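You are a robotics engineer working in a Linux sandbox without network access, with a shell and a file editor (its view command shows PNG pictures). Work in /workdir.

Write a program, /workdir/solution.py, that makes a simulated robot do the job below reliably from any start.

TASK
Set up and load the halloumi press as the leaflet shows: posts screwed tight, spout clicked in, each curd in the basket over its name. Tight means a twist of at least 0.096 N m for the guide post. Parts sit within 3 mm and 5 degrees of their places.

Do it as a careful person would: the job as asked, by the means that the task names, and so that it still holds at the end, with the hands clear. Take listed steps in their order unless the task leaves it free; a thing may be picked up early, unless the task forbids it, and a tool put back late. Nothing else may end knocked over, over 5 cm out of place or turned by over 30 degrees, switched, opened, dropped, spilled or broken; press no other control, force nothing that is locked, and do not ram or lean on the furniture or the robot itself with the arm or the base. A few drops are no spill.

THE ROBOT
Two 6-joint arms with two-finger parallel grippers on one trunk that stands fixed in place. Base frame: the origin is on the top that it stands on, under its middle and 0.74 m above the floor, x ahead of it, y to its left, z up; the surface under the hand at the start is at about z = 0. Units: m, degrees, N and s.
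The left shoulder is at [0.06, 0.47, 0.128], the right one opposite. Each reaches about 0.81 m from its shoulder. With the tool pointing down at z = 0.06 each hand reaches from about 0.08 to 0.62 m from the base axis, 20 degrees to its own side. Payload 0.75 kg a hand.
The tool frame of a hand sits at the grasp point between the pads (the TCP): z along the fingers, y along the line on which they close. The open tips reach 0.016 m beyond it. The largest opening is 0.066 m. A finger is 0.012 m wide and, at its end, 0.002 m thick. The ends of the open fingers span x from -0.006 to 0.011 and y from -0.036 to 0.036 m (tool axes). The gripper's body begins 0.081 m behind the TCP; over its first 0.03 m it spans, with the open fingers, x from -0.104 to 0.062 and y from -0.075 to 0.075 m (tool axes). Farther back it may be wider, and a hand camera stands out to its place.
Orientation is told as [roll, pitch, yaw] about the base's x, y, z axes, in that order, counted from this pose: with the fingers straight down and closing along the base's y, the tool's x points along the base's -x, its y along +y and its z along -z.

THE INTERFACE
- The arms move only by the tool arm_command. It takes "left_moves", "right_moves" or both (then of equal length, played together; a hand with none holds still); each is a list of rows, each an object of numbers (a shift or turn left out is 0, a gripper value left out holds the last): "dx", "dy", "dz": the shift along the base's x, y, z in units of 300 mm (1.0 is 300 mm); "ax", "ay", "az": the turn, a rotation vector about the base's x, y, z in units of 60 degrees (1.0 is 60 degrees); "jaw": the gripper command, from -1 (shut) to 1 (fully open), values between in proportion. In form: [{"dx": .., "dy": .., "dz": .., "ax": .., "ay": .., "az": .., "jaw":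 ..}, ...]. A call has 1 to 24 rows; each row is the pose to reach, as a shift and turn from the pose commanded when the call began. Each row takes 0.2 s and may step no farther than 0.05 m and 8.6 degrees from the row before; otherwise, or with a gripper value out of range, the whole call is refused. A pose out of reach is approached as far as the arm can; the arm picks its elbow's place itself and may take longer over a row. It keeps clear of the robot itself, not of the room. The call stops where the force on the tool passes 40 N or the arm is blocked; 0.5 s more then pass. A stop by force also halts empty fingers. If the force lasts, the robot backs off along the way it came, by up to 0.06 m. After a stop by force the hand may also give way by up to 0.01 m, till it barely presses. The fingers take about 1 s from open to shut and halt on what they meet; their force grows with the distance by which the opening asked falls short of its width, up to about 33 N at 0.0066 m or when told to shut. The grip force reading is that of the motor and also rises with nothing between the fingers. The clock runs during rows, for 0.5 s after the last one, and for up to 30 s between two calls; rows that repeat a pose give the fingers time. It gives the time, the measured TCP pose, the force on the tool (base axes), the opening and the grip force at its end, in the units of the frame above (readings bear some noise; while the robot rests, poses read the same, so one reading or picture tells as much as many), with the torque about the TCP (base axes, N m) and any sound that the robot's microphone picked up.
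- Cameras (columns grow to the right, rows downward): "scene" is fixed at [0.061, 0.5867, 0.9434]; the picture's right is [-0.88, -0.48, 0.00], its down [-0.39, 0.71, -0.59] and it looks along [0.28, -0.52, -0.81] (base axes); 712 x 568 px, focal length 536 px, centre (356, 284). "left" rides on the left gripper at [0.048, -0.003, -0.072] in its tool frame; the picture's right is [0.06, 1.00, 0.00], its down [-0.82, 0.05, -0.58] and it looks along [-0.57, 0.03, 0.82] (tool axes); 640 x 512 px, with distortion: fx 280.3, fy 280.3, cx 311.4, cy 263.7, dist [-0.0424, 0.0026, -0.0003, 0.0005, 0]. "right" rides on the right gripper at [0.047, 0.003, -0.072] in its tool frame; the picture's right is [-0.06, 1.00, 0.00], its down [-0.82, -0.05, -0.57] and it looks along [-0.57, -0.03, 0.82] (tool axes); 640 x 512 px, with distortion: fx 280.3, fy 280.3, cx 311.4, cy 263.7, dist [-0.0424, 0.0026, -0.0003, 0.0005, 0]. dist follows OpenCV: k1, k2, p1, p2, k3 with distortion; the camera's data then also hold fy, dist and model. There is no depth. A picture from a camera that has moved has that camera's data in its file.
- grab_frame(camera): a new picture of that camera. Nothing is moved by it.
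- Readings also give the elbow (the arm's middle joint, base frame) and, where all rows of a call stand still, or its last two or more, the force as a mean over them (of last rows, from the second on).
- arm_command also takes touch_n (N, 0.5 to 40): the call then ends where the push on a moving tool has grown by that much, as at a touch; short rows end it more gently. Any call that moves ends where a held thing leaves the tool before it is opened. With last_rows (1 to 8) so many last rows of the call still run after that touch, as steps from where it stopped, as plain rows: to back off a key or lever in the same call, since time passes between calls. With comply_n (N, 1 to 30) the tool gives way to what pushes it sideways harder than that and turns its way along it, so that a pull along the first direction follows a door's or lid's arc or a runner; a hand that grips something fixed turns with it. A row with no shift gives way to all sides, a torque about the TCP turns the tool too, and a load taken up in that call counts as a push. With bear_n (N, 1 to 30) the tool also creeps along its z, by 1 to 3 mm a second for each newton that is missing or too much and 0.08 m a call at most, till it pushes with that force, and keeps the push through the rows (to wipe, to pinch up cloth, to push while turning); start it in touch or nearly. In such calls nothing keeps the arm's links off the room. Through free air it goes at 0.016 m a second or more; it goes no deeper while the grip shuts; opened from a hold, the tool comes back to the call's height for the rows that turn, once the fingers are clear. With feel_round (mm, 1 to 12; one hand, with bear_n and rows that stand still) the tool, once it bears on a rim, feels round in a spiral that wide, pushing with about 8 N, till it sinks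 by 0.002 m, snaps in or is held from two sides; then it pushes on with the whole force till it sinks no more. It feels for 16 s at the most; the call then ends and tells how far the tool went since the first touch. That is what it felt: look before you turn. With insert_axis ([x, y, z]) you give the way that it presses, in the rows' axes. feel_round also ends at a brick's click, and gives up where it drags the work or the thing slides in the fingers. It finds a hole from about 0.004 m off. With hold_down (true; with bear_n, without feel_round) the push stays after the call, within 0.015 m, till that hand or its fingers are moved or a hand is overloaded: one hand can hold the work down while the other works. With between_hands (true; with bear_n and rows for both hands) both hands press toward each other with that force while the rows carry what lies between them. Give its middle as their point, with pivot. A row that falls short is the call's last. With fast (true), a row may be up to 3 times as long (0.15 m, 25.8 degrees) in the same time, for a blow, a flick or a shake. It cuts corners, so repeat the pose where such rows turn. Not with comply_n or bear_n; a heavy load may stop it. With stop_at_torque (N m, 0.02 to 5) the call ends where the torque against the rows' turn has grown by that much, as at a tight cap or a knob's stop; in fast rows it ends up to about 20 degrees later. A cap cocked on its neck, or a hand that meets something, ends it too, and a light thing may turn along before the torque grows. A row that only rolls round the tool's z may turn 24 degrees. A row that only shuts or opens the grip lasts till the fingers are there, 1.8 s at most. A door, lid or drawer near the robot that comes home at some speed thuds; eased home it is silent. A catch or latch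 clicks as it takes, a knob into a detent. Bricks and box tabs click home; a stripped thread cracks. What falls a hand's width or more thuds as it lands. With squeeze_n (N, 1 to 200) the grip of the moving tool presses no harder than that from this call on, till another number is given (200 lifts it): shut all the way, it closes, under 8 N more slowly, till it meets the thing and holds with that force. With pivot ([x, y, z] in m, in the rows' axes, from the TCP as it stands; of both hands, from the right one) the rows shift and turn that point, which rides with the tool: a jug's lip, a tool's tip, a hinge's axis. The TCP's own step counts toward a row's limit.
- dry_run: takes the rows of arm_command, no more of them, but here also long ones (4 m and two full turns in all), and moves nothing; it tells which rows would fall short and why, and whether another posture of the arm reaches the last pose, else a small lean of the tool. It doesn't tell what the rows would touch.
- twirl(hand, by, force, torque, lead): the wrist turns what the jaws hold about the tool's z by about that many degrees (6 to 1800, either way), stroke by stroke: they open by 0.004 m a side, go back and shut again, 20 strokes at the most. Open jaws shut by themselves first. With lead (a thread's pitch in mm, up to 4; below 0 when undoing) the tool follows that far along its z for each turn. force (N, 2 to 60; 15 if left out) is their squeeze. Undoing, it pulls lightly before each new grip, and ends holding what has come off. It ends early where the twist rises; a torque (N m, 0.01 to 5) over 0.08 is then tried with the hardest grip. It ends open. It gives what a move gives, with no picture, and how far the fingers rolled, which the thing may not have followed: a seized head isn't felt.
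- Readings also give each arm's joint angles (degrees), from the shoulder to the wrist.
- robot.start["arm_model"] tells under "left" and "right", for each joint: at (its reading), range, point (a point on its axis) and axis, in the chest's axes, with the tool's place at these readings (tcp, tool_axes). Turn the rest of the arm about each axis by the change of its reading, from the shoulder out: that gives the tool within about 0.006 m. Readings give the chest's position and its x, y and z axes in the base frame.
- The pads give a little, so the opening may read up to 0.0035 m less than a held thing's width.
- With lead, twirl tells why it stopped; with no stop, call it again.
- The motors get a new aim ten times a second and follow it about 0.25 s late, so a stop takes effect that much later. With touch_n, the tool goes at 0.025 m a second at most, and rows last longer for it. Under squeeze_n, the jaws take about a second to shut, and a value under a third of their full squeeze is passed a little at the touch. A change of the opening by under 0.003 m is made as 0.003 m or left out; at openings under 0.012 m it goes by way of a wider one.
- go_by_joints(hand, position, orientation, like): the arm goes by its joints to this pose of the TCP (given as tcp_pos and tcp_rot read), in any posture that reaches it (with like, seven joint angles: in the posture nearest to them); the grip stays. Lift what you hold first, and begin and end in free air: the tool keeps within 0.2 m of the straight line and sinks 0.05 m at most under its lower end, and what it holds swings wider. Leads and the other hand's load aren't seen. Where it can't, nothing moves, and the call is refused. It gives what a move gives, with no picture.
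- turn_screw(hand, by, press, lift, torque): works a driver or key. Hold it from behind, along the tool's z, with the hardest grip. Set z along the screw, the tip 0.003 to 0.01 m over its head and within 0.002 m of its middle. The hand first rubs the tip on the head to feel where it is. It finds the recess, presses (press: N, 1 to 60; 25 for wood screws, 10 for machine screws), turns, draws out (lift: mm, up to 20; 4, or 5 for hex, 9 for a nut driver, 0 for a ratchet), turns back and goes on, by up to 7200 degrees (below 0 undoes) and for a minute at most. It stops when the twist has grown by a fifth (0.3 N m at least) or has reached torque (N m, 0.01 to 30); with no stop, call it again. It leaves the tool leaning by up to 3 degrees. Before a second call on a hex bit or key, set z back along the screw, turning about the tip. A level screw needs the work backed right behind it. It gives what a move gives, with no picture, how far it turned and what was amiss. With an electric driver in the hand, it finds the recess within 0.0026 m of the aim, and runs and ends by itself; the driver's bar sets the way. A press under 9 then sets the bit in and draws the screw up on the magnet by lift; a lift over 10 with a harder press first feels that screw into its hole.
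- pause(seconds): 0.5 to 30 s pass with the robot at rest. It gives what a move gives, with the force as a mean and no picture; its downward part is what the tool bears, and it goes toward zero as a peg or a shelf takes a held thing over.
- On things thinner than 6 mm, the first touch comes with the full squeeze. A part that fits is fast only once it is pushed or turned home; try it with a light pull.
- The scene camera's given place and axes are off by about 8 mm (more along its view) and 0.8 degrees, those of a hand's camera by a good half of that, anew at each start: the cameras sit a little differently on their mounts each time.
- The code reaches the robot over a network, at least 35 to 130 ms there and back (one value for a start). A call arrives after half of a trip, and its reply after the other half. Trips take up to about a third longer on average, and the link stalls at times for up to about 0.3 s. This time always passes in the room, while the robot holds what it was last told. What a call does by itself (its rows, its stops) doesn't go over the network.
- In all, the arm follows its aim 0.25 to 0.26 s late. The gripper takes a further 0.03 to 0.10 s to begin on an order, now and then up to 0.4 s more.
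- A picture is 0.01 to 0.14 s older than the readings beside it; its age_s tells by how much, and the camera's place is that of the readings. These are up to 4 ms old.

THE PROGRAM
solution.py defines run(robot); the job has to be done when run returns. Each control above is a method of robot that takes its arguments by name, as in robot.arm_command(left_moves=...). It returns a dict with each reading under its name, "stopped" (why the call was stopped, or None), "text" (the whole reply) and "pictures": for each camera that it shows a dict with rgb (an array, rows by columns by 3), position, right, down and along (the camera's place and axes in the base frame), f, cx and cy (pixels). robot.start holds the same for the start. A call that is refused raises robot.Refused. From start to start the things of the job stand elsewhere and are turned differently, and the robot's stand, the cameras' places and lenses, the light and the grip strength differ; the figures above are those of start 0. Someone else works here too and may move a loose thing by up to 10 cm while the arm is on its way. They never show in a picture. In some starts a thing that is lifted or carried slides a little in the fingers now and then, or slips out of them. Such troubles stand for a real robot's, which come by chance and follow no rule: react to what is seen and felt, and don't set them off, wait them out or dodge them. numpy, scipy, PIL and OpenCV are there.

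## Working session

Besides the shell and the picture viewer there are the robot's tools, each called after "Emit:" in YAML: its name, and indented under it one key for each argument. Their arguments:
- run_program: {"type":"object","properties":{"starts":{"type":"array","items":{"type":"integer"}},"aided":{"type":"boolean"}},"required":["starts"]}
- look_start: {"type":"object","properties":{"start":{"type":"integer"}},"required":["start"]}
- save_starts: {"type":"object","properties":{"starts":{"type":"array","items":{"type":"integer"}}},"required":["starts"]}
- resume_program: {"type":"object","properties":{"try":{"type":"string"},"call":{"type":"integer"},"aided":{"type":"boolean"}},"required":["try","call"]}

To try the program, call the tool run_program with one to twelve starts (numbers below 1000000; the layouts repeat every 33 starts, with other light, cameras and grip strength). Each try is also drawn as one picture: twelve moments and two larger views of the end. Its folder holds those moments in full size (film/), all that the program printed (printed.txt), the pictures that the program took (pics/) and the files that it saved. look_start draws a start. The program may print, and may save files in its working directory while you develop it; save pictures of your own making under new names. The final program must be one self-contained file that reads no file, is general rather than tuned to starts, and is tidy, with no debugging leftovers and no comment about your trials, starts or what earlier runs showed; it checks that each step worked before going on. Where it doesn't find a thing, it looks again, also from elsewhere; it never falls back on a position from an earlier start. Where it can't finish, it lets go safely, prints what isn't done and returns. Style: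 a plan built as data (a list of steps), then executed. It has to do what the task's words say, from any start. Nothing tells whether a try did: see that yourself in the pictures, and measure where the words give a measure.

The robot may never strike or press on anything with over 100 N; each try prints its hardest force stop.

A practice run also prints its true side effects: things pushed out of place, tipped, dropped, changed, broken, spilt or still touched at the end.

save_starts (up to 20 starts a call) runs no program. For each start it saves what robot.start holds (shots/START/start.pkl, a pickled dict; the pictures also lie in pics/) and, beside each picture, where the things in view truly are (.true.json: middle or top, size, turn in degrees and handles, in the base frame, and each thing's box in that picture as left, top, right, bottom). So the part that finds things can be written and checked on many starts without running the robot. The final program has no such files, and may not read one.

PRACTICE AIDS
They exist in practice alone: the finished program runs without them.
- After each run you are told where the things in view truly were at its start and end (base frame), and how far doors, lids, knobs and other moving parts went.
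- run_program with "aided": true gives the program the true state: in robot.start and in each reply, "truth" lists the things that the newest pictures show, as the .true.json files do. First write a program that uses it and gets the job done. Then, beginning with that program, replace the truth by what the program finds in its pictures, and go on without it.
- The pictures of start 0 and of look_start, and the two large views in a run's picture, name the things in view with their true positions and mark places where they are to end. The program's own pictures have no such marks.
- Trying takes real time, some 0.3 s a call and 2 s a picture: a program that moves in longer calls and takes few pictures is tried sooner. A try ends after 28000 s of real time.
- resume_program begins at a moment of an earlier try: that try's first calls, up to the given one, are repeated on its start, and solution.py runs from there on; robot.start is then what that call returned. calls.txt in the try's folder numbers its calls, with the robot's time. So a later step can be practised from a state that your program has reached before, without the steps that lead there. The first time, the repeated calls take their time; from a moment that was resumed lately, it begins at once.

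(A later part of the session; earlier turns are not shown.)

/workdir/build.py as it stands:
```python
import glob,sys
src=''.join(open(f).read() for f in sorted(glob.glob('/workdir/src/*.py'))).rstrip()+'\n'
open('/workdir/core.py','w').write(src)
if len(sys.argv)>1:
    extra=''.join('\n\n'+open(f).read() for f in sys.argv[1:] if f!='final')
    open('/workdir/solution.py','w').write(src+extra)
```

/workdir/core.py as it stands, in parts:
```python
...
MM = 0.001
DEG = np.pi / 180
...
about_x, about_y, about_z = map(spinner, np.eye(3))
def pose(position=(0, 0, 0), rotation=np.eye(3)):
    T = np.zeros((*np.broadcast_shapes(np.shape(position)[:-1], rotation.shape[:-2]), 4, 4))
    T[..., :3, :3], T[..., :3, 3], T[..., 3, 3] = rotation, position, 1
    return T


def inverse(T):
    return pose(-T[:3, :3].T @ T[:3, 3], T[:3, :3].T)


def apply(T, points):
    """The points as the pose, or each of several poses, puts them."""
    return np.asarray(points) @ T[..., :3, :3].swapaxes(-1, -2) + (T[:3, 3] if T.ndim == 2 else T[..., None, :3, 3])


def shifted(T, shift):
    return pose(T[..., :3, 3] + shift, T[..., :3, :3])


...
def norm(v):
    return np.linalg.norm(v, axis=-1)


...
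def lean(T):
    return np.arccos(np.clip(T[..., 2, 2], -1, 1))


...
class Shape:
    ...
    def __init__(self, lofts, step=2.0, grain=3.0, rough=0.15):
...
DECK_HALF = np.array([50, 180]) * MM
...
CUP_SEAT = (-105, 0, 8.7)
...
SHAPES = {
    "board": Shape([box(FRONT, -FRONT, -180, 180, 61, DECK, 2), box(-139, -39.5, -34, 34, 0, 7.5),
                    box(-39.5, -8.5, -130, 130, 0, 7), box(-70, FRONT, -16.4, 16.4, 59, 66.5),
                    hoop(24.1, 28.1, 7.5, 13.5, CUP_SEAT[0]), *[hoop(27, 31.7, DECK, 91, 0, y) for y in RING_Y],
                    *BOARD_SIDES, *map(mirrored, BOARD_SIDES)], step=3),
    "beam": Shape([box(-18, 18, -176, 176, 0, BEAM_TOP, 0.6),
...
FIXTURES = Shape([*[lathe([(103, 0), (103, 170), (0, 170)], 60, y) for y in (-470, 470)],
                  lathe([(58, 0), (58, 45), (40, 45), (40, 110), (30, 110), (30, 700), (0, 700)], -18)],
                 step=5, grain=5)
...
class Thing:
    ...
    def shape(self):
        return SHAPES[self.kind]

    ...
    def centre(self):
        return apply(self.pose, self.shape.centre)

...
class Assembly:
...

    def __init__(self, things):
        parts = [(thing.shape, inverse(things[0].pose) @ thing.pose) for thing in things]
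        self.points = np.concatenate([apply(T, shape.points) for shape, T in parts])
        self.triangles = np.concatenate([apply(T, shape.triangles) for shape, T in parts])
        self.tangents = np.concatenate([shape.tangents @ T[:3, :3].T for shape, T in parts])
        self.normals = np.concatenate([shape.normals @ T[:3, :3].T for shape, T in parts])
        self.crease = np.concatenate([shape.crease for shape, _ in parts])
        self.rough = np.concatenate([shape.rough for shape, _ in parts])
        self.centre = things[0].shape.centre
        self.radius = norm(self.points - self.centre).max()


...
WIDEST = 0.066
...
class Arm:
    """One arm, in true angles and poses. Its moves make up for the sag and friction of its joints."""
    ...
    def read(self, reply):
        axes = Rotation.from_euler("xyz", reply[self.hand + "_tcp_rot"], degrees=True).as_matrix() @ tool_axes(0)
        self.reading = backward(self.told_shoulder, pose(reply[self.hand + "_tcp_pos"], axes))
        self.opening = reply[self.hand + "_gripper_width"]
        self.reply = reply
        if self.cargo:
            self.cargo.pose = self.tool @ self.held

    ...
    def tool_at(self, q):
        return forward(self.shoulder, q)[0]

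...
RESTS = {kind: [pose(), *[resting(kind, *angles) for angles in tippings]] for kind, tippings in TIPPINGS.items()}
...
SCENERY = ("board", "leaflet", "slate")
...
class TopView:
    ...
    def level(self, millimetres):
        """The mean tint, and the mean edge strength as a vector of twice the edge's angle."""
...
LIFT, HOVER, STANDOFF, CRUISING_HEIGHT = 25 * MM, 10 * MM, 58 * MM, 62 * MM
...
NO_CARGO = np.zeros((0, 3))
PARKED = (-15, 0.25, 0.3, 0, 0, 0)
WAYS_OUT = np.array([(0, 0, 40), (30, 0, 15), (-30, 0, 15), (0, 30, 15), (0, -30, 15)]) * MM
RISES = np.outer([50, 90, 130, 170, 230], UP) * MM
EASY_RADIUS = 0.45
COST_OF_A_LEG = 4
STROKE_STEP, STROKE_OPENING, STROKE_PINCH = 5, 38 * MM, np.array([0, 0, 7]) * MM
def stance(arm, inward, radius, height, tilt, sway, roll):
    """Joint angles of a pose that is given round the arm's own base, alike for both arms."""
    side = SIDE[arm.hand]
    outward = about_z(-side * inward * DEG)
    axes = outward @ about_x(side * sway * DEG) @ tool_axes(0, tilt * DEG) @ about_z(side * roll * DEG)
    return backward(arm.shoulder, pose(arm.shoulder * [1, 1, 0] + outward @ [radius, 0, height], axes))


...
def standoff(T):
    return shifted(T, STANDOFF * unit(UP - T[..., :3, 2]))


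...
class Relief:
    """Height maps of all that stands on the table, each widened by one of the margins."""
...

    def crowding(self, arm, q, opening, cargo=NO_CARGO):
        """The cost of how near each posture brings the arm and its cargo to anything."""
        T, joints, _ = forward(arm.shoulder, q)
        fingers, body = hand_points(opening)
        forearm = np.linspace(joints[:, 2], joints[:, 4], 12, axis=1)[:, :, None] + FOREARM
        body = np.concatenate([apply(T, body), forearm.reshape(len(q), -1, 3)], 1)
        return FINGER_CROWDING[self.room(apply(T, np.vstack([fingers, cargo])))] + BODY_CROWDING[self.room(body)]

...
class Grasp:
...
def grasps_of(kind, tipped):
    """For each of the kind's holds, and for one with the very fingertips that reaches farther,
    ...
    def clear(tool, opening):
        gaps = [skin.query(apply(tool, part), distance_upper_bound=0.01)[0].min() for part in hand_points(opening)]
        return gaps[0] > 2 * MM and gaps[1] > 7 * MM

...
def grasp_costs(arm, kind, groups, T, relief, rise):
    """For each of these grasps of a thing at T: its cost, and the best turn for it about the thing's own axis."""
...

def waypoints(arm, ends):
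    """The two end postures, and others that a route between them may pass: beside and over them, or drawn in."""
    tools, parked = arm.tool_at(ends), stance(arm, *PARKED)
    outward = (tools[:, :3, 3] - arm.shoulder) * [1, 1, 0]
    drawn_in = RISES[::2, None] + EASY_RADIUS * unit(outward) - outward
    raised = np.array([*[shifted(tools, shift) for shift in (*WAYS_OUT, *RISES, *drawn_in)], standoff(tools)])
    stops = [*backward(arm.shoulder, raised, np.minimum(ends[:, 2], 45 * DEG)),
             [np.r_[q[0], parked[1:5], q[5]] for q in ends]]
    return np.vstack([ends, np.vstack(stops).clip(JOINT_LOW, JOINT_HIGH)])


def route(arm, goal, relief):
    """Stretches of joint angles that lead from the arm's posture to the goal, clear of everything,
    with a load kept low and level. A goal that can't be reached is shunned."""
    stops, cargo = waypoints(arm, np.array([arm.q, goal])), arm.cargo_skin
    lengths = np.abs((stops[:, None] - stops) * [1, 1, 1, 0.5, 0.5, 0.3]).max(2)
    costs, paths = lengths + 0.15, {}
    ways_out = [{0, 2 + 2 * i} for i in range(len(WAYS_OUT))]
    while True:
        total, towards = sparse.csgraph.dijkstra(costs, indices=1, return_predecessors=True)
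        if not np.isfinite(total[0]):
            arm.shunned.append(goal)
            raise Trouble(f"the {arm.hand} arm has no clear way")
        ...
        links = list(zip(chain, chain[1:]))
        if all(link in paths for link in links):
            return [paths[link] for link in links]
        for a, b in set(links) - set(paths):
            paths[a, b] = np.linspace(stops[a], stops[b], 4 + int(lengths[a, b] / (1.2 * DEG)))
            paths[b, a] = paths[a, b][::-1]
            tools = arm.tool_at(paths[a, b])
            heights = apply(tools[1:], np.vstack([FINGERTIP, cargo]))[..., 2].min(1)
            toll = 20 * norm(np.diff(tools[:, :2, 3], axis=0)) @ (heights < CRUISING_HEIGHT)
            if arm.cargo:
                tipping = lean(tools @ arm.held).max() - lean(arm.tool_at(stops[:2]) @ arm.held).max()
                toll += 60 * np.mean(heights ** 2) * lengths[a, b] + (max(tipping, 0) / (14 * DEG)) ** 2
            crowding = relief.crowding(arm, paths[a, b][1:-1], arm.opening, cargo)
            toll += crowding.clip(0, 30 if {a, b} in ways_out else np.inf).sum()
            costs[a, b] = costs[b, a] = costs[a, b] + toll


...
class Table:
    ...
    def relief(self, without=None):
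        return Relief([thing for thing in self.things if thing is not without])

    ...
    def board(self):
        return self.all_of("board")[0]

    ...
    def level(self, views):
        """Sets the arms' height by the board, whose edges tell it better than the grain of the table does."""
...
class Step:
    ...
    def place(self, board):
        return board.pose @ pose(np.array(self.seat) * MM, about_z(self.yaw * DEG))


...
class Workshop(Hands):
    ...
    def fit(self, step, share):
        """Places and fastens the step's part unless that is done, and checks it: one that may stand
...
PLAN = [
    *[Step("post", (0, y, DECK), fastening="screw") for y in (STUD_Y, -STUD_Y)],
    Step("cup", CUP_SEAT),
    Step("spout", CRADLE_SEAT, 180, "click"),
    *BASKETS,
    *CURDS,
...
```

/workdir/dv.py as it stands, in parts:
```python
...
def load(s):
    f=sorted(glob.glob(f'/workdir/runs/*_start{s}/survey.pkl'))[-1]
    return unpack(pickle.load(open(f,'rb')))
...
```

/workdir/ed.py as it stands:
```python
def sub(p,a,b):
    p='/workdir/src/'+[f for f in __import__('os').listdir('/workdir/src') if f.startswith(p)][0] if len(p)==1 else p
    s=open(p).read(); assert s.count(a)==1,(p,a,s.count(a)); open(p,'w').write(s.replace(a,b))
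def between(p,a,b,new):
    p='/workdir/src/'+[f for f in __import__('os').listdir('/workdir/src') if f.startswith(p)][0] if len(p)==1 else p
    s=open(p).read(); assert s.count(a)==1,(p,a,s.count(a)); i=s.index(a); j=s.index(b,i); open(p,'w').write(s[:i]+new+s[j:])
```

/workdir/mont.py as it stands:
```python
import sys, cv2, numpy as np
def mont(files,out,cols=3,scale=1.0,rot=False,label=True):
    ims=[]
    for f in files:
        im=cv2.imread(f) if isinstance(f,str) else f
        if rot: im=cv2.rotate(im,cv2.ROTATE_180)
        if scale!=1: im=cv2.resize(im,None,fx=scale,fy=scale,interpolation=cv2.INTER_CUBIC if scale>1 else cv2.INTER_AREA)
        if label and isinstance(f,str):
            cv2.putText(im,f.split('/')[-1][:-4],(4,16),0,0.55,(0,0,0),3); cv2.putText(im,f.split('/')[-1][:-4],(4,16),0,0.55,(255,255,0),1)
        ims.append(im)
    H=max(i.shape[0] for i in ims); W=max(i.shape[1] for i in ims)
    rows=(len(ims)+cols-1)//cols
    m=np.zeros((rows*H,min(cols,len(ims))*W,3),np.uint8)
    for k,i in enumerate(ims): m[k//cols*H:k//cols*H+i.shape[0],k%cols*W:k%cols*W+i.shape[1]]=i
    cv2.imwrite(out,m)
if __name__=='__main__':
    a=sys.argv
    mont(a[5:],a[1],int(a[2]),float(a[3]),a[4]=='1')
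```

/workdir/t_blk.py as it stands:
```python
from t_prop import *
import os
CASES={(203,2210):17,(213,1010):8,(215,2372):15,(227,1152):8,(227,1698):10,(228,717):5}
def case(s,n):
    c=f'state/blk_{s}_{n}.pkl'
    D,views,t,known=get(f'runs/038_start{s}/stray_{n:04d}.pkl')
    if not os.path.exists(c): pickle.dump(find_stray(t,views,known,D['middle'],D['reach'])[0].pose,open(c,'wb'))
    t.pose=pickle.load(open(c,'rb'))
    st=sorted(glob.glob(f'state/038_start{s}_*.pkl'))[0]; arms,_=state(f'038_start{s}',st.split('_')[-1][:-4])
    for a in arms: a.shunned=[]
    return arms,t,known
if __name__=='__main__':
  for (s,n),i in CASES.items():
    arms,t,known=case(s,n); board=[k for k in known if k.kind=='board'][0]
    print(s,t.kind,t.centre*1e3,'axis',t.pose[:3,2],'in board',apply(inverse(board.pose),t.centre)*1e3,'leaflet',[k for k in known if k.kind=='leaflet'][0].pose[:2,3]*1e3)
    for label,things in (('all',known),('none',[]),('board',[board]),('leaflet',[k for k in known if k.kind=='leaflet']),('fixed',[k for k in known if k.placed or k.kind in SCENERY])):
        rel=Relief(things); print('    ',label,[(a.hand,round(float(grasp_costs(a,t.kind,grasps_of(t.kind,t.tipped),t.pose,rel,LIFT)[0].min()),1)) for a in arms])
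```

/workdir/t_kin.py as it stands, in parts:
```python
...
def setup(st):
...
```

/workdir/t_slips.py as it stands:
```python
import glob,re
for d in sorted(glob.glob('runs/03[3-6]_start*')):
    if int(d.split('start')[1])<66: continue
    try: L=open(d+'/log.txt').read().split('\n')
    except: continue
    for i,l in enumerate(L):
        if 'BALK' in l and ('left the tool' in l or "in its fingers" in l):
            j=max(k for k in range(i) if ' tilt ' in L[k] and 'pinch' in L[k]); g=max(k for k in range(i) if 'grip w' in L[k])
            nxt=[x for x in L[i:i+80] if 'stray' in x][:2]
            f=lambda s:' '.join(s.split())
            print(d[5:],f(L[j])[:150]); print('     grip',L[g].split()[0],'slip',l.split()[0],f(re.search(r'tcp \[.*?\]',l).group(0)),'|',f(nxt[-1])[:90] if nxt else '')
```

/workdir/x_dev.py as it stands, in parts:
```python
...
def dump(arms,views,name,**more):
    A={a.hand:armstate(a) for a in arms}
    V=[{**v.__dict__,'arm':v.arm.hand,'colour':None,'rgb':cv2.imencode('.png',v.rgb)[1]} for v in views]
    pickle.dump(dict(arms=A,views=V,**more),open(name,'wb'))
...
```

```bash
cd /workdir && python3 t_slips.py | cut -c1-230; cat t_prop.py | head -20; cat dv.py
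```

```text
033_start74 [377] post [ 60.7 -195.7 13.4] right tilt 27/66 pinch [ 0. 0. 45.] cost 7.5 -> [ 491.8 -148.6 86. ] final
     grip [387] slip [388] tcp [ 65.4 -202. 49.1] | [449] stray post reach 0.10 merit 0.61 [ 49.4 -206.1 11. ] lean 94
033_start74 [1416] curd plain [ 490.5 -233.5 27.3] right tilt 48/48 pinch [-0. 0. 43.] cost 8.8 -> [475.9 106.7 89.7] final
     grip [1427] slip [1430] tcp [ 500.7 -228.9 178.8] | [1497] stray curd reach 0.07 merit 0.78 [ 539.8 -217.3 29.9] lean 82
034_start107 [1425] beam [173.1 -39.5 27.5] left tilt 32/32 pinch [ 0. -66. 38.] cost 8.7 -> [483.1 6.5 164.4] final
     grip [1437] slip [1438] tcp [180.7 26.7 68.3] | [1496] stray beam reach 0.22 merit 0.63 [170.3 -36.7 28.6] lean 1
034_start87 [1126] curd chilli [ 492.4 -140.8 111.7] right tilt 24/24 pinch [ 0. 0. 42.5] cost 9.7 -> [ 492.1 -138.5 88.8] final
     grip [1136] slip [1137] tcp [ 484.8 -137. 193.8] | [1194] stray curd reach 0.07 merit 0.64 [ 492.1 -142.2 112.6] lean 10
034_start87 [1194] curd chilli [ 492.1 -142.2 112.6] right tilt 6/16 pinch [ 0. 0. 42.5] cost 12.0 -> [ 492.2 -138.6 89.1] final
     grip [1209] slip [1216] tcp [ 446.1 -174.4 284.3] | [1281] stray curd reach 0.20 merit 0.90 [ 271. -165.3 19.7] lean 83
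034_start94 [161] post [165.5 85.6 13.3] left tilt 46/48 pinch [ 0. 0. 45.] cost 7.0 -> [486.8 226.8 86.7] final
     grip [175] slip [176] tcp [155.3 78.5 48.2] | [226] stray post reach 0.10 merit 0.68 [162.2 87.7 11.8] lean 94
034_start94 [934] curd plain [ 371.8 -203.7 27.3] left tilt 48/48 pinch [-0. 0. 42.5] cost 10.5 -> [488.6 169. 90.3] final
     grip [951] slip [954] tcp [ 354.1 -169.6 198.9] | [1010] stray curd reach 0.07 merit 0.79 [ 410.9 -181.7 30.4] lean 85
034_start98 [737] curd plain [ 602.5 -476.3 22. ] right tilt 8/8 pinch [ 0. 0. 42.5] cost 4.4 -> [ 348.2 -142.7 90.4] final
     grip [751] slip [752] tcp [ 606.4 -476.7 82.9] | [792] stray curd reach 0.07 merit 1.05 [ 604.7 -473.7 21. ] lean 1
034_start98 [805] curd plain [ 604.7 -473.7 21. ] right tilt 9/8 pinch [ 0. 0. 42.5] cost 4.4 -> [ 347.9 -142.5 90.4] final
     grip [819] slip [823] tcp [ 547.9 -308. 156.7] | [867] stray curd reach 0.07 merit 1.01 [ 519. -387.3 21.3] lean 0
034_start98 [1014] curd plain [ 609.6 -333.7 22. ] right tilt 16/16 pinch [ 0. 0. 42.5] cost 4.7 -> [340.2 -11.5 90.2] final
     grip [1024] slip [1027] tcp [ 609.2 -342. 139.4] | [1067] stray curd reach 0.07 merit 1.06 [ 607.2 -337.7 21.8] lean 1
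034_start98 [1138] curd chilli [ 444.1 -367.4 21.5] right tilt 32/32 pinch [ 0. 0. 42.5] cost 5.6 -> [336.7 54.2 89.4] final
     grip [1151] slip [1154] tcp [ 436.6 -374.7 113.6] | [1204] stray curd reach 0.07 merit 0.88 [ 419.2 -361. 21.4] lean 1
036_start166 [104] post [270.4 56.3 63.6] left tilt 12/12 pinch [ 0. -0. 45.] cost 4.2 -> [466.6 215.7 86.9] final
     grip [116] slip [121] tcp [437.8 216.1 181.7] | [192] stray post reach 0.20 merit 0.31 [355.5 201.7 68. ] lean 5
036_start169 [705] curd plain [ 442.8 -236.2 26.4] right tilt 2/8 pinch [ 0. 0. 42.5] cost 9.5 -> [150. -50. 0.]
     grip [717] slip [718] tcp [ 439.7 -238.3 78.6] | [774] stray curd reach 0.07 merit 0.97 [ 439.4 -232.7 27.7] lean 18
036_start176 [679] curd plain [ 280.4 -176.8 22. ] left tilt 40/40 pinch [-0. 0. 42.5] cost 7.1 -> [471.6 250. 89.9] final
     grip [690] slip [691] tcp [ 281.1 -174.9 83.9] | [742] stray curd reach 0.07 merit 0.71 [ 292.5 -175.9 22.9] lean 1
036_start183 [740] curd plain [ 237.5 -144.7 27.3] left tilt 31/16 pinch [ 0. 0. 42.5] cost 5.7 -> [458.1 148.9 89.8] final
     grip [755] slip [761] tcp [398.5 83.4 201.5] | [819] stray curd reach 0.07 merit 0.92 [299.1 236.6 24.6] lean 180
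036_start188 [926] curd chilli [ 370.8 -341.5 22. ] right tilt 0/0 pinch [ 0. 0. 42.5] cost 4.6 -> [ 377.4 -107.5 90.9] final
     grip [935] slip [939] tcp [ 313.5 -293.1 209.5] | [995] stray curd reach 0.07 merit 0.75 [ 315.8 -367.5 22.3] lean 83
036_start188 [1506] weight [375.7 54.7 194.9] left tilt 24/24 pinch [-0. 0. 22.] cost 5.3 -> [376.2 57.4 179.1] final
     grip [1519] slip [1520] tcp [375.8 52.6 248.8] | [1579] stray weight reach 0.07 merit 0.76 [376.9 55.4 195.2] lean 1
036_start191 [947] curd mint [ 505.7 -296.4 22.7] right tilt 47/48 pinch [ 0. -0. 42.5] cost 8.0 -> [461.3 80.4 90.2] final
     grip [959] slip [962] tcp [ 517. -299.6 257.4] | [1008] stray curd reach 0.07 merit 0.99 [ 545.1 -292.7 22. ] lean 1
036_start191 [1160] curd chilli [ 202.3 -314.4 22. ] right tilt 0/0 pinch [ 0. 0. 42.5] cost 11.3 -> [ 315. -110. 0.]
     grip [1169] slip [1173] tcp [ 294.4 -161.7 137.7] | [1234] stray curd reach 0.07 merit 0.73 [ 267.8 -203.6 27.6] lean 1
from dv import *
import sys,re
def get(f):
    D=pickle.load(open(f,'rb')); arms,views=unpack(D)
    return D,views,Thing(**D['thing']),[Thing(**k) for k in D['known']]
if __name__=='__main__':
    for f in sorted(sum([glob.glob(a) for a in sys.argv[1:]],[])):
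        D,views,t,known=get(f); t0=time.time(); n=int(f[-8:-4])
        if D.get('reach',1)>=0.2 and t.kind!='beam': continue
        old=[' '.join(l.split()[5:]) for l in open(f.rsplit('/',1)[0]+'/log.txt') if l.startswith('[%d]'%n) and 'stray' in l]
        g,m=find_stray(t,views,known,D['middle'],D['reach'])
        print(f[5:].replace('/stray','')[:-4],t.kind,'old',old[0] if old else '','| new %.2f'%m,np.round(g.centre*1e3),'lean %.0f'%(lean(g.pose)/DEG),'%.0fs'%(time.time()-t0),flush=True)
import pickle, types, json, glob, time
from core import *
import core
np.set_printoptions(precision=2,suppress=True,linewidth=170)
def unpack(D):
    arms={}
    for h,d in D['arms'].items():
        a=Arm.__new__(Arm); a.__dict__.update(d); arms[h]=a
    views=[]
    for d in D['views']:
        v=View.__new__(View); v.__dict__.update(d); v.arm=arms[d['arm']]; v.rgb=cv2.imdecode(d['rgb'],1)
        v.colour=cv2.GaussianBlur(v.rgb.astype(np.float32),(0,0),0.6)@OPPONENT.T; v.locate(); views.append(v)
    return arms,views
def load(s):
    f=sorted(glob.glob(f'/workdir/runs/*_start{s}/survey.pkl'))[-1]
    return unpack(pickle.load(open(f,'rb')))
def truth(s):
    out={}
    for f in glob.glob(f'/workdir/shots/{s%33}/pics/*.true.json'):
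        d=json.load(open(f))
        for t in (d if isinstance(d,list) else d.get('things',d)):
            p=t['centre']; out[(t['name'],tuple(np.round(p,2)))]=t
    return list(out.values())
def overlay(v,items,scale=3,half=None,others=(),flip=True,centre=None):
    P=[v.project(apply(T,s.points[v.outline(s,T,others)])) for s,T in items]
    A=np.vstack(P) if sum(map(len,P)) else np.array([[320,256.]])
    if half is None: x0,y0,w,h=0,0,640,512
    else:
        c=(A.min(0)+A.max(0))/2 if centre is None else centre; x0=int(np.clip(c[0]-half,0,640-2*half)); y0=int(np.clip(c[1]-half,0,512-2*half)); w=h=2*half
    im=cv2.resize(v.rgb[y0:y0+h,x0:x0+w,::-1],None,fx=scale,fy=scale,interpolation=cv2.INTER_CUBIC)
    for p in P:
        for u in (p-[x0,y0]+.5)*scale-.5: cv2.circle(im,(int(round(u[0]*8)),int(round(u[1]*8))),7 if scale>1.4 else 3,(255,255,0),-1,cv2.LINE_AA,3)
    return cv2.rotate(im,cv2.ROTATE_180) if flip else im
from mont import mont
def state(run,n):
    d=pickle.load(open(f'/workdir/state/{run}_{n}.pkl','rb')); arms=[]
    for s in d['arms']:
        a=Arm.__new__(Arm); a.__dict__.update(s); arms.append(a)
    return arms,[Thing(**t) for t in d['things']]
def pic_view(arms,f,opening=0.066):
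    j=json.load(open(f.replace('.png','.json'))); a=arms[0 if 'left' in f.split('/')[-1] else 1]
    j['rgb']=np.ascontiguousarray(cv2.imread(f)[:,:,::-1]); a.opening=opening
    return View(a,j,camera_pose(j))
```

```bash
cd /workdir && python3 build.py && timeout 500 python3 t_blk.py; for s in 203 213 215 227 228; do grep -h "DROP" runs/038_start$s/log.txt | tr '\n' ';'; echo; done
```

```text
203 weight [506.39 -22.23  26.2 ] axis [0.6 0.8 0. ] in board [ 67.18 -22.23  26.33] leaflet [549.95 -63.65]
     all [('left', inf), ('right', inf)]
     none [('left', 5.6), ('right', 0.6)]
     board [('left', inf), ('right', inf)]
     leaflet [('left', 5.7), ('right', 1.0)]
     fixed [('left', inf), ('right', inf)]
213 curd [ 503.   -240.05   22.88] axis [-0.64 -0.76  0.11] in board [  45.19 -188.82   23.22] leaflet [588.37 -54.92]
     all [('left', inf), ('right', inf)]
     none [('left', inf), ('right', 0.2)]
     board [('left', inf), ('right', inf)]
     leaflet [('left', inf), ('right', 0.2)]
     fixed [('left', inf), ('right', inf)]
215 follower [598.02 117.63  16.4 ] axis [-0.  0.  1.] in board [90.2  84.51 15.21] leaflet [622.2   72.43]
     all [('left', inf), ('right', inf)]
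     none [('left', 0.7), ('right', inf)]
     board [('left', inf), ('right', inf)]
     leaflet [('left', 0.8), ('right', inf)]
     fixed [('left', inf), ('right', inf)]
227 curd [ 490.5  -116.9    23.48] axis [-0.16 -0.98  0.11] in board [  84.18 -107.94   23.26] leaflet [567.2    9.97]
     all [('left', inf), ('right', inf)]
     none [('left', 11.2), ('right', 0.2)]
     board [('left', inf), ('right', inf)]
     leaflet [('left', 11.2), ('right', 0.2)]
     fixed [('left', inf), ('right', inf)]
227 curd [ 466.81 -103.34   23.01] axis [-0.21 -0.97  0.11] in board [ 60.01 -94.91  22.75] leaflet [567.2    9.97]
     all [('left', inf), ('right', inf)]
     none [('left', 4.7), ('right', 0.2)]
     board [('left', inf), ('right', inf)]
     leaflet [('left', 4.7), ('right', 0.2)]
     fixed [('left', inf), ('right', inf)]
228 basket [591.53 165.69  19.32] axis [-0. -0. -1.] in board [103.15 116.18  18.2 ] leaflet [614.92  48.2 ]
     all [('left', inf), ('right', inf)]
     none [('left', 0.5), ('right', inf)]
     board [('left', inf), ('right', inf)]
     leaflet [('left', 0.5), ('right', inf)]
     fixed [('left', inf), ('right', inf)]
[86] DROP post [529. -82. 157.] lean 60;[161] DROP post [185. 119. 159.] lean 25;[890] DROP curd [ 572. -124.  172.] lean 14;[1174] DROP curd [385.   9. 164.] lean 0;[1368] DROP curd [ 354. -133.  205.] lean 2;[1592] DROP curd [ 386. -133.  254.] lean 0;[2128] DROP weight [521. -48. 215.] lean 8;
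[136] DROP post [ 239. -194.  125.] lean 76;[667] DROP basket [305.  50.  98.] lean 7;[951] DROP curd [ 550. -205.  185.] lean 13;[1238] DROP curd [426. -50. 184.] lean 0;[1477] DROP curd [258. -11. 107.] lean 1;[1632] DROP curd [ 491. -273.  237.] lean 1;[1809] DROP follower [425. -14. 179.] lean 0;
[91] DROP post [473. -99. 146.] lean 75;[797] DROP basket [390. 277. 118.] lean 5;[961] DROP curd [ 405. -170.  121.] lean 0;[1169] DROP curd [406.  37. 168.] lean 8;[1357] DROP curd [497. -25. 229.] lean 1;[1569] DROP curd [419. -95. 177.] lean 3;[2314] DROP follower [540.  65. 200.] lean 10;
[241] DROP post [ 584. -302.  114.] lean 94;[737] DROP basket [382. -77. 195.] lean 4;[1081] DROP curd [501. -53. 157.] lean 8;[1441] DROP curd [256. -86. 156.] lean 0;[1594] DROP curd [ 469. -153.  161.] lean 7;[1972] DROP curd [ 484. -328.  187.] lean 0;[2161] DROP follower [376. -60. 190.] lean 17;
[656] DROP basket [545. 139. 189.] lean 0;[901] DROP curd [477. 126. 160.] lean 1;[1047] DROP curd [453. -32. 287.] lean 0;[1296] DROP curd [488. -43. 177.] lean 0;
```

```bash
cd /workdir && cat > t_exp.py <<'EOF'
# exposure of carried loads to the zone behind the board (offline, kinematic)
import t_kin
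from t_kin import *
EXP=[]; S=[None]
_d=Arm.drive
def drive2(a,t,free=True,relax=True):
    q0=a.q; _d(a,t,free,relax)
    if a.cargo:
        P=apply(a.tool_at(np.vstack([q0,t]))@a.held,a.cargo.shape.centre[None])[:,0]; B=S[0].board.pose
        x,y,z=(apply(inverse(B),P)*[np.sign(B[0,0]),1,1]).T; d=norm(np.diff(P[:,:2],axis=0)); m=np.abs(y[1:])<.23
        EXP.append((d.sum(),d@(m&(x[1:]>.02)),d@(m&(np.abs(x[1:])<.05)),d@z[1:],1,len(t),lean(a.tool_at(t)@a.held).max()/DEG*(a.cargo.kind!='post')))
Arm.drive=drive2
tot=[]
for st in map(int,sys.argv[1:]):
    S[0]=s=setup(st); t_kin.LOG=LOG=[]; t0=time.time(); EXP.clear(); fails=[]
    for step in PLAN:
        try: s.fit(step,.75)
        except (Trouble,Defeat) as e:
            fails.append('%s:%s'%(step.kind,e))
            t=s.parts[step]; s.seated.add(step); t.pose=step.place(s.board); t.placed=True; s.carried=s.busy=None
            for a in s.arms: a.reading=stance(a,*PARKED)-a.offsets; a.jaw=a.opening=WIDEST; a.cargo=None
    E=np.sum(EXP,0); tot.append(E)
    print(st,'%.0fs len %.2f behind %.2f over %.2f z %.3f calls %d rows %d lean %.0f'%(time.time()-t0,*E[:3],E[3]/E[0],*E[4:6],np.max(EXP,0)[6]),fails,[l for l in LOG if 'LIMIT' in l],flush=True)
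E=np.mean(tot,0); print('MEAN len %.2f behind %.2f over %.2f z %.3f calls %d rows %d'%(*E[:3],E[3]/E[0],*E[4:6]))
EOF
ls v/things*.pkl | sed 's/[^0-9]//g' | sort -n | tr '\n' ' '; (python3 t_exp.py 0 1 2 3 5 7 > /tmp/e0a.txt 2>&1 &  python3 t_exp.py 8 13 17 24 29 32 > /tmp/e0b.txt 2>&1; wait); cat /tmp/e0a.txt /tmp/e0b.txt
```

```text
0 1 2 3 4 5 6 7 8 9 10 11 12 13 14 15 16 17 18 19 20 21 22 23 24 25 26 27 28 29 30 31 32 0 51s len 8.29 behind 1.86 over 2.34 z 0.174 calls 221 rows 1056 lean 27 [] []
1 65s len 9.48 behind 0.72 over 2.39 z 0.160 calls 238 rows 1121 lean 17 [] []
2 47s len 8.49 behind 2.12 over 2.46 z 0.180 calls 220 rows 1096 lean 21 [] []
3 69s len 9.76 behind 1.24 over 2.16 z 0.156 calls 255 rows 1228 lean 44 [] []
5 47s len 7.53 behind 1.07 over 1.96 z 0.164 calls 216 rows 1018 lean 31 [] []
7 72s len 8.99 behind 1.74 over 2.19 z 0.159 calls 231 rows 1084 lean 20 [] []
MEAN len 8.76 behind 1.46 over 2.25 z 0.165 calls 230 rows 1100
8 62s len 8.79 behind 1.39 over 2.49 z 0.170 calls 217 rows 1088 lean 23 [] []
13 72s len 8.30 behind 0.67 over 2.24 z 0.164 calls 238 rows 1131 lean 50 [] []
17 62s len 9.44 behind 0.81 over 2.71 z 0.167 calls 237 rows 1145 lean 35 [] []
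24 42s len 8.47 behind 1.03 over 2.32 z 0.171 calls 212 rows 995 lean 33 [] []
29 54s len 7.99 behind 1.65 over 2.24 z 0.164 calls 224 rows 1114 lean 27 [] []
32 45s len 8.20 behind 3.70 over 2.12 z 0.161 calls 221 rows 1001 lean 14 [] []
MEAN len 8.53 behind 1.54 over 2.35 z 0.166 calls 224 rows 1079
```

```bash
cd /workdir && cat ed.py && cat > /tmp/p1.py <<'EOF'
import sys; sys.path.insert(0,'/workdir')
from ed import *
sub('g','''EASY_RADIUS = 0.45
''','''EASY_RADIUS, LANE = 0.45, 100 * MM
''')
sub('g','''    def __init__(self, things):
        skin = np.vstack([FIXTURES.skin,''','''    def __init__(self, things):
        self.board = next(thing.pose for thing in things if thing.kind == "board")
        skin = np.vstack([FIXTURES.skin,''')
sub('g','''    def crowding(self, arm, q, opening, cargo=NO_CARGO):''','''    def hazard(self, points):
        """From 0 to 1, how apt a load over each point is to fall behind the board, where no hand can take it."""
        x, y, _ = apply(inverse(self.board), points).T * np.sign(self.board[0, 0])
        return (x / DECK_HALF[0] + 0.5).clip(0, 1) * (np.abs(y) < DECK_HALF[1] + LANE / 2)

    def crowding(self, arm, q, opening, cargo=NO_CARGO):''')
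sub('g','''def waypoints(arm, ends):
    """The two end postures, and others that a route between them may pass: beside and over them, or drawn in."""
''','''def waypoints(arm, ends, relief):
    """The two end postures, and others that a route between them may pass: beside and over them, drawn in,
    or in the lane before the board."""
''')
sub('g','''    raised = np.array([*[shifted(tools, shift) for shift in (*WAYS_OUT, *RISES, *drawn_in)], standoff(tools)])
''','''    in_lane = (RISES[:3, None] - RISES[0]) + (relief.board[:3, 3] - LANE - tools[:, :3, 3]) * [1, 0, 0]
    shifts = (*WAYS_OUT, *RISES, *drawn_in, *in_lane)
    raised = np.array([*[shifted(tools, shift) for shift in shifts], standoff(tools)])
''')
sub('g','waypoints(arm, np.array([arm.q, goal]))','waypoints(arm, np.array([arm.q, goal]), relief)')
sub('g','''    with a load kept low and level. A goal''','''    with a load kept low, level and before the board. A goal''')
sub('g','''            toll = 20 * norm(np.diff(tools[:, :2, 3], axis=0)) @ (heights < CRUISING_HEIGHT)
''','''            steps = norm(np.diff(tools[:, :2, 3], axis=0))
            toll = 20 * steps @ (heights < CRUISING_HEIGHT)
''')
sub('g','''(max(tipping, 0) / (14 * DEG)) ** 2
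''','''(max(tipping, 0) / (14 * DEG)) ** 2
                toll += 15 * steps @ relief.hazard(tools[1:, :3, 3])
''')
EOF
python3 /tmp/p1.py && python3 build.py && (python3 t_exp.py 0 1 2 3 5 7 > /tmp/e1a.txt 2>&1 &  python3 t_exp.py 8 13 17 24 29 32 > /tmp/e1b.txt 2>&1; wait); cat /tmp/e1a.txt /tmp/e1b.txt
```

```text
def sub(p,a,b):
    p='/workdir/src/'+[f for f in __import__('os').listdir('/workdir/src') if f.startswith(p)][0] if len(p)==1 else p
    s=open(p).read(); assert s.count(a)==1,(p,a,s.count(a)); open(p,'w').write(s.replace(a,b))
def between(p,a,b,new):
    p='/workdir/src/'+[f for f in __import__('os').listdir('/workdir/src') if f.startswith(p)][0] if len(p)==1 else p
    s=open(p).read(); assert s.count(a)==1,(p,a,s.count(a)); i=s.index(a); j=s.index(b,i); open(p,'w').write(s[:i]+new+s[j:])
0 60s len 9.82 behind 0.07 over 2.00 z 0.158 calls 230 rows 1128 lean 39 [] []
1 77s len 10.56 behind 0.02 over 1.46 z 0.144 calls 243 rows 1148 lean 18 [] []
2 55s len 9.76 behind 0.35 over 1.68 z 0.162 calls 224 rows 1138 lean 18 [] []
3 79s len 10.08 behind 0.02 over 2.21 z 0.160 calls 261 rows 1253 lean 45 [] []
5 52s len 8.74 behind 0.19 over 1.54 z 0.154 calls 215 rows 1053 lean 31 [] []
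7 77s len 9.70 behind 0.51 over 1.65 z 0.153 calls 234 rows 1106 lean 20 [] []
MEAN len 9.78 behind 0.20 over 1.76 z 0.155 calls 234 rows 1137
8 73s len 9.93 behind 0.52 over 2.10 z 0.163 calls 222 rows 1126 lean 23 [] []
13 82s len 9.74 behind 0.03 over 1.64 z 0.147 calls 243 rows 1176 lean 48 [] []
17 72s len 9.99 behind 0.25 over 1.33 z 0.140 calls 241 rows 1146 lean 33 [] []
24 51s len 9.06 behind 0.24 over 1.79 z 0.157 calls 221 rows 1042 lean 29 [] []
29 58s len 9.07 behind 0.07 over 1.37 z 0.153 calls 230 rows 1168 lean 27 [] []
32 55s len 10.23 behind 1.03 over 2.09 z 0.162 calls 224 rows 1111 lean 14 [] []
MEAN len 9.67 behind 0.35 over 1.72 z 0.154 calls 230 rows 1128
```

```bash
cd /workdir && python3 - <<'EOF'
s=open('t_exp.py').read()
s=s.replace("lean(a.tool_at(t)@a.held).max()/DEG*(a.cargo.kind!='post')))","lean(a.tool_at(t)@a.held).max()/DEG*(a.cargo.kind!='post'),d@((norm(apply(inverse(B),P[1:])[:,:2]-[-.095,0])<.05)&(a.cargo.kind not in('post','cup','spout')))))\n        PATHS.append((a.cargo.kind,apply(inverse(B),P)))")
s=s.replace("EXP=[]; S=[None]","EXP=[]; S=[None]; PATHS=[]; import os; ALL={}")
s=s.replace("EXP.clear(); fails=[]","EXP.clear(); fails=[]; PATHS=[]; ALL[st]=PATHS")
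s=s.replace("calls %d rows %d'%(*E[:3],E[3]/E[0],*E[4:6]))","calls %d rows %d cup %.2f'%(*E[:3],E[3]/E[0],*E[4:6],E[7]))\npickle.dump(ALL,open(os.environ.get('OUT','/tmp/paths.pkl'),'wb'))")
open('t_exp.py','w').write(s)
EOF
rm -rf /tmp/old && mkdir /tmp/old && cp final_039.py /tmp/old/core.py && cp dv.py t_kin.py t_exp.py mont.py /tmp/old/ && ln -s /workdir/v /tmp/old/v
(OUT=/tmp/pa.pkl python3 t_exp.py 0 2 5 24 29 32 > /tmp/e1a.txt 2>&1 &  (cd /tmp/old; OUT=/tmp/pb.pkl python3 t_exp.py 0 2 5 24 29 32 > /tmp/e1b.txt 2>&1); wait); tail -n1 /tmp/e1a.txt /tmp/e1b.txt
cat > t_paths.py <<'EOF'
import pickle,sys,cv2,numpy as np
from mont import mont
COL=dict(post=(0,0,0),cup=(200,0,0),spout=(0,0,255),basket=(0,160,0),curd=(255,0,255),follower=(0,160,220),beam=(90,90,160),weight=(120,120,120))
ims=[]
for f in sys.argv[2:]:
    for st,P in list(pickle.load(open(f,'rb')).items())[:6]:
        im=np.full((330,560,3),255,np.uint8); px=lambda p:np.int32(np.c_[280-p[:,1]*500,120-p[:,0]*500])
        cv2.rectangle(im,(190,95),(370,145),(170,210,230),-1); cv2.circle(im,(280,172),13,(200,200,200),-1)
        for k,p in P: cv2.polylines(im,[px(p)],False,COL[k],1,cv2.LINE_AA)
        cv2.putText(im,'%s %d'%(f[-6:-4],st),(4,16),0,.5,(0,0,0)); ims.append(im)
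mont(ims,sys.argv[1],3)
EOF
python3 t_paths.py /tmp/m2.png /tmp/pb.pkl /tmp/pa.pkl
```

```text
==> /tmp/e1a.txt <==
MEAN len 9.45 behind 0.33 over 1.75 z 0.158 calls 224 rows 1106 cup 0.71

==> /tmp/e1b.txt <==
MEAN len 8.16 behind 1.90 over 2.24 z 0.169 calls 219 rows 1046 cup 0.34
```

View /tmp/m2.png

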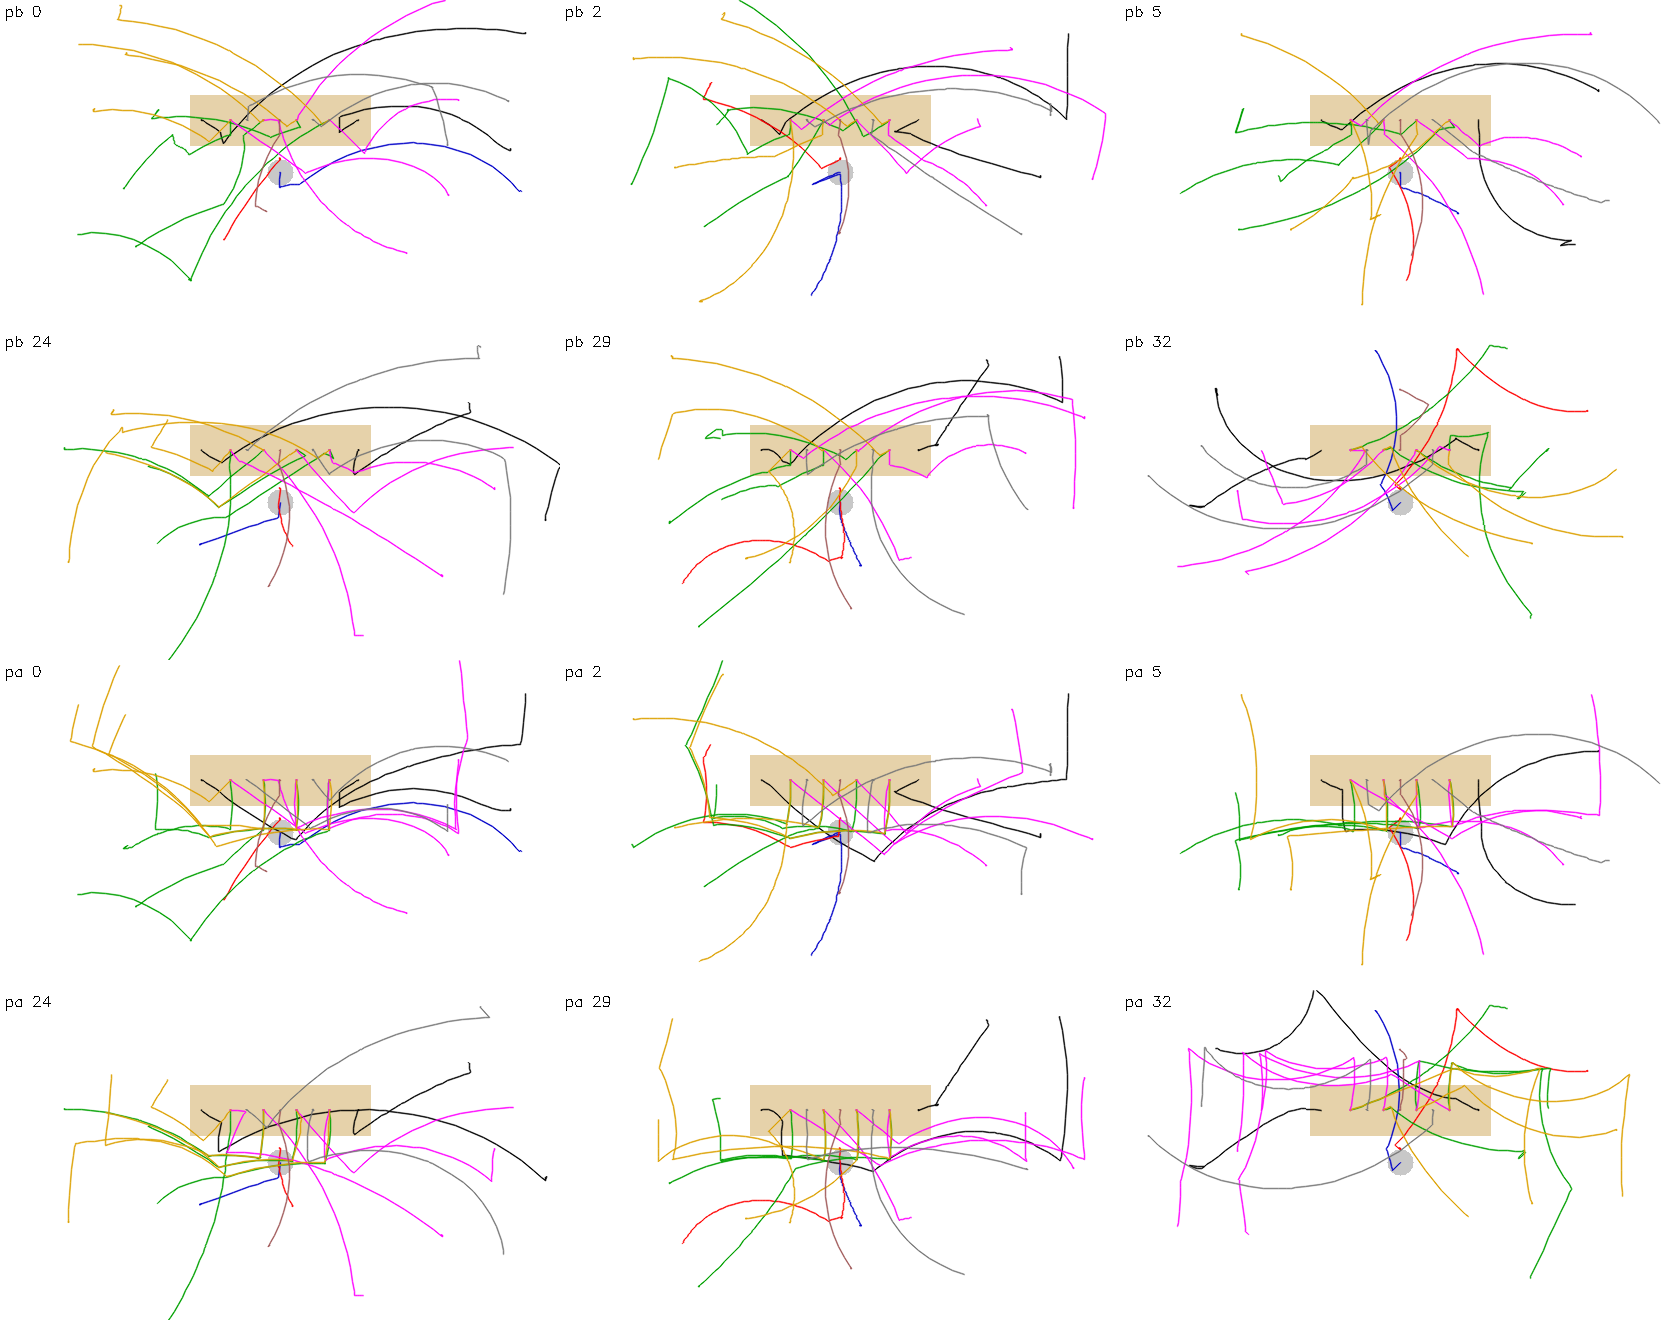

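```bash
cd /workdir && cat > t_map.py <<'EOF'
# where round the board a fallen thing has no grasp
import t_kin
from t_kin import *
st=int(sys.argv[1]); s=setup(st); B=s.board.pose
things=[t for t in s.things if t.kind in SCENERY]+[Thing(p.kind,p.place(s.board)) for p in PLAN[:8]]
rel=Relief(things); rng=np.random.default_rng(0)
bs=cKDTree(np.vstack([apply(t.pose,t.shape.skin) for t in things if t.kind!='slate']))
for kind in sys.argv[2:]:
    print(st,kind,'board',B[:2,3],'rests',len(RESTS[kind]))
    for x in range(135,-226,-30):
        row=''
        for y in range(270,-271,-30):
            n=b=0
            for k in range(4):
                R=pose(rotation=about_z(rng.uniform(0,7)))@RESTS[kind][k%len(RESTS[kind])]
                T=shifted(R,apply(B,(np.r_[x,y,0]+np.r_[rng.uniform(-12,12,2),0])*MM)-apply(R,SHAPES[kind].centre)*[1,1,0])
                t=Thing(kind,T)
                if bs.query(apply(T,t.shape.skin[::5]))[0].min()<2.5*MM: continue
                n+=1; b+=not any(np.isfinite(grasp_costs(a,kind,grasps_of(kind,t.tipped),T,rel,LIFT)[0].min()) for a in s.arms)
            row+=' #' if n==0 else ' .' if b==0 else ' %d'%min(9,round(9*b/n))
        print('%5d'%x,row,flush=True)
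EOF
(timeout 560 python3 t_map.py 5 curd > /tmp/ma.txt 2>&1 & timeout 560 python3 t_map.py 0 curd follower > /tmp/mb.txt 2>&1; wait); cat /tmp/ma.txt /tmp/mb.txt
```

```text
5 curd board [0.44 0.  ] rests 3
  135  . . . 2 # # # # # # # # # # # # # # #
  105  . . . . # # # # # # # 9 9 # 2 . . . .
   75  . . . 3 # # 9 9 9 9 9 9 9 # # . . . .
   45  . . 2 # # # 9 9 9 9 9 9 9 # # . . . .
   15  . . . 9 # # 9 # 9 9 9 9 9 # # 6 . . .
  -15  . . . 9 # # # # # # # # # # # . . . .
  -45  . . . . # # # # # # # # # # # # . . .
  -75  . . . 3 # # . 9 # # # 4 2 # # . . . .
 -105  . . . . . . . 4 # # # . . . . . . . .
 -135  . . . . . . . . # # # . . . . . . . .
 -165  . . . . . . . . . . . . . . . . . . .
 -195  . . . . . . . . . . . . . . . . . . .
 -225  . . . . . . . . . . . . . . . . . . .
0 curd board [ 0.43 -0.05] rests 3
  135  9 # # # # # # # # # # # # # # . . . .
  105  . # # . . 9 9 9 9 9 9 4 4 4 . . . . .
   75  . . . 2 # # 9 9 9 9 9 9 7 # # . . . .
   45  . . 2 # # # 9 9 9 9 9 9 9 # # . . . .
   15  . . . 9 # # 9 # 9 9 9 9 9 # # 3 . . .
  -15  . . . 9 # # # # # # # # # # # . . . .
  -45  . . . . # # # # # # # # # # # # . . .
  -75  . . . 3 # # . 4 # # # 4 2 # # . . . .
 -105  . . . . . . . 4 # # # . . . . . . . .
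 -135  . . . . . . . . # # # . . . . . . . .
 -165  . . . . . . . . . . . . . . . . . . .
 -195  . . . . . . . . . . . . . . . . . . .
 -225  . . . . . . . . . . . . . . . . . . .
0 follower board [ 0.43 -0.05] rests 3
  135  . # # # # # # # # # # # 9 . . . . . .
  105  . . . 3 4 9 9 9 9 9 9 2 2 2 . . . . .
   75  . . . . # 9 9 9 9 9 9 9 9 6 # . . . .
   45  . . 2 # # # 9 9 9 9 9 9 9 # # . . . .
   15  . . . 9 # # 9 9 9 9 9 9 9 9 # # 2 . .
  -15  . . . 4 # # # # # # # # # # # 4 . . .
  -45  . . . # # # # # # # # # 9 # # . . . .
  -75  . . . . # . . . # # # 4 2 . # . . . .
 -105  . . . . . . . 2 # # # . . . . . . . .
 -135  . . . . . . . . # # # . . . . . . . .
 -165  . . . . . . . . . . . . . . . . . . .
 -195  . . . . . . . . . . . . . . . . . . .
 -225  . . . . . . . . . . . . . . . . . . .
```

```bash
cd /workdir && cat > /tmp/p2.py <<'EOF'
import sys; sys.path.insert(0,'/workdir')
from ed import *
sub('g','''EASY_RADIUS, LANE = 0.45, 100 * MM
''','''LANES = np.array([(-x, 0, z) for x in (100, 190) for z in (0, 40, 80)]) * MM
EASY_RADIUS, SCATTER = 0.45, 55 * MM
''')
between('g','    def hazard(self, points):','    def crowding(','''    def hazard(self, points):
        """From 0 to 1, how apt a load over each point is to fall where no hand can take it:
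        behind the board, or on the cup."""
        x, y, _ = apply(inverse(self.board), points).T
        behind = (np.sign(self.board[0, 0]) * x / SCATTER + 0.5).clip(0, 1) * (np.abs(y) < DECK_HALF[1] + SCATTER)
        return np.maximum(behind, 0.8 * (np.hypot(x - CUP_SEAT[0] * MM, y) < SCATTER))

''')
sub('g','''    in_lane = (RISES[:3, None] - RISES[0]) + (relief.board[:3, 3] - LANE - tools[:, :3, 3]) * [1, 0, 0]
''','''    in_lane = LANES[:, None] + (relief.board - tools)[:, :3, 3] * [1, 0, 0]
''')
sub('g','or in the lane before the board','or in a lane before the board')
EOF
python3 /tmp/p2.py && python3 build.py && (OUT=/tmp/pc.pkl python3 t_exp.py 0 2 5 24 29 32 > /tmp/e1a.txt 2>&1 &  OUT=/tmp/pd.pkl python3 t_exp.py 1 3 7 8 13 17 > /tmp/e1b.txt 2>&1; wait); cat /tmp/e1a.txt /tmp/e1b.txt; python3 t_paths.py /tmp/m2.png /tmp/pc.pkl /tmp/pd.pkl
```

```text
0 66s len 10.43 behind 0.07 over 2.26 z 0.159 calls 231 rows 1158 lean 37 [] []
2 63s len 11.31 behind 0.02 over 1.32 z 0.142 calls 224 rows 1169 lean 24 [] []
5 60s len 9.36 behind 0.19 over 1.65 z 0.151 calls 213 rows 1062 lean 31 [] []
24 59s len 9.10 behind 0.32 over 1.85 z 0.158 calls 215 rows 1006 lean 31 [] []
29 69s len 10.33 behind 0.07 over 1.28 z 0.149 calls 227 rows 1173 lean 25 [] []
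32 74s len 11.56 behind 0.81 over 1.81 z 0.152 calls 231 rows 1169 lean 17 [] []
MEAN len 10.35 behind 0.25 over 1.69 z 0.152 calls 223 rows 1122 cup 0.32
1 82s len 10.95 behind 0.02 over 1.48 z 0.134 calls 243 rows 1154 lean 18 [] []
3 86s len 10.75 behind 0.00 over 2.07 z 0.152 calls 268 rows 1311 lean 45 [] []
7 90s len 10.56 behind 0.20 over 1.71 z 0.146 calls 238 rows 1137 lean 20 [] []
8 83s len 10.71 behind 0.32 over 1.87 z 0.151 calls 226 rows 1133 lean 24 [] []
13 95s len 10.16 behind 0.03 over 1.73 z 0.147 calls 241 rows 1189 lean 42 [] []
17 72s len 10.59 behind 0.25 over 1.58 z 0.145 calls 239 rows 1180 lean 29 [] []
MEAN len 10.62 behind 0.14 over 1.74 z 0.146 calls 242 rows 1184 cup 0.26
```

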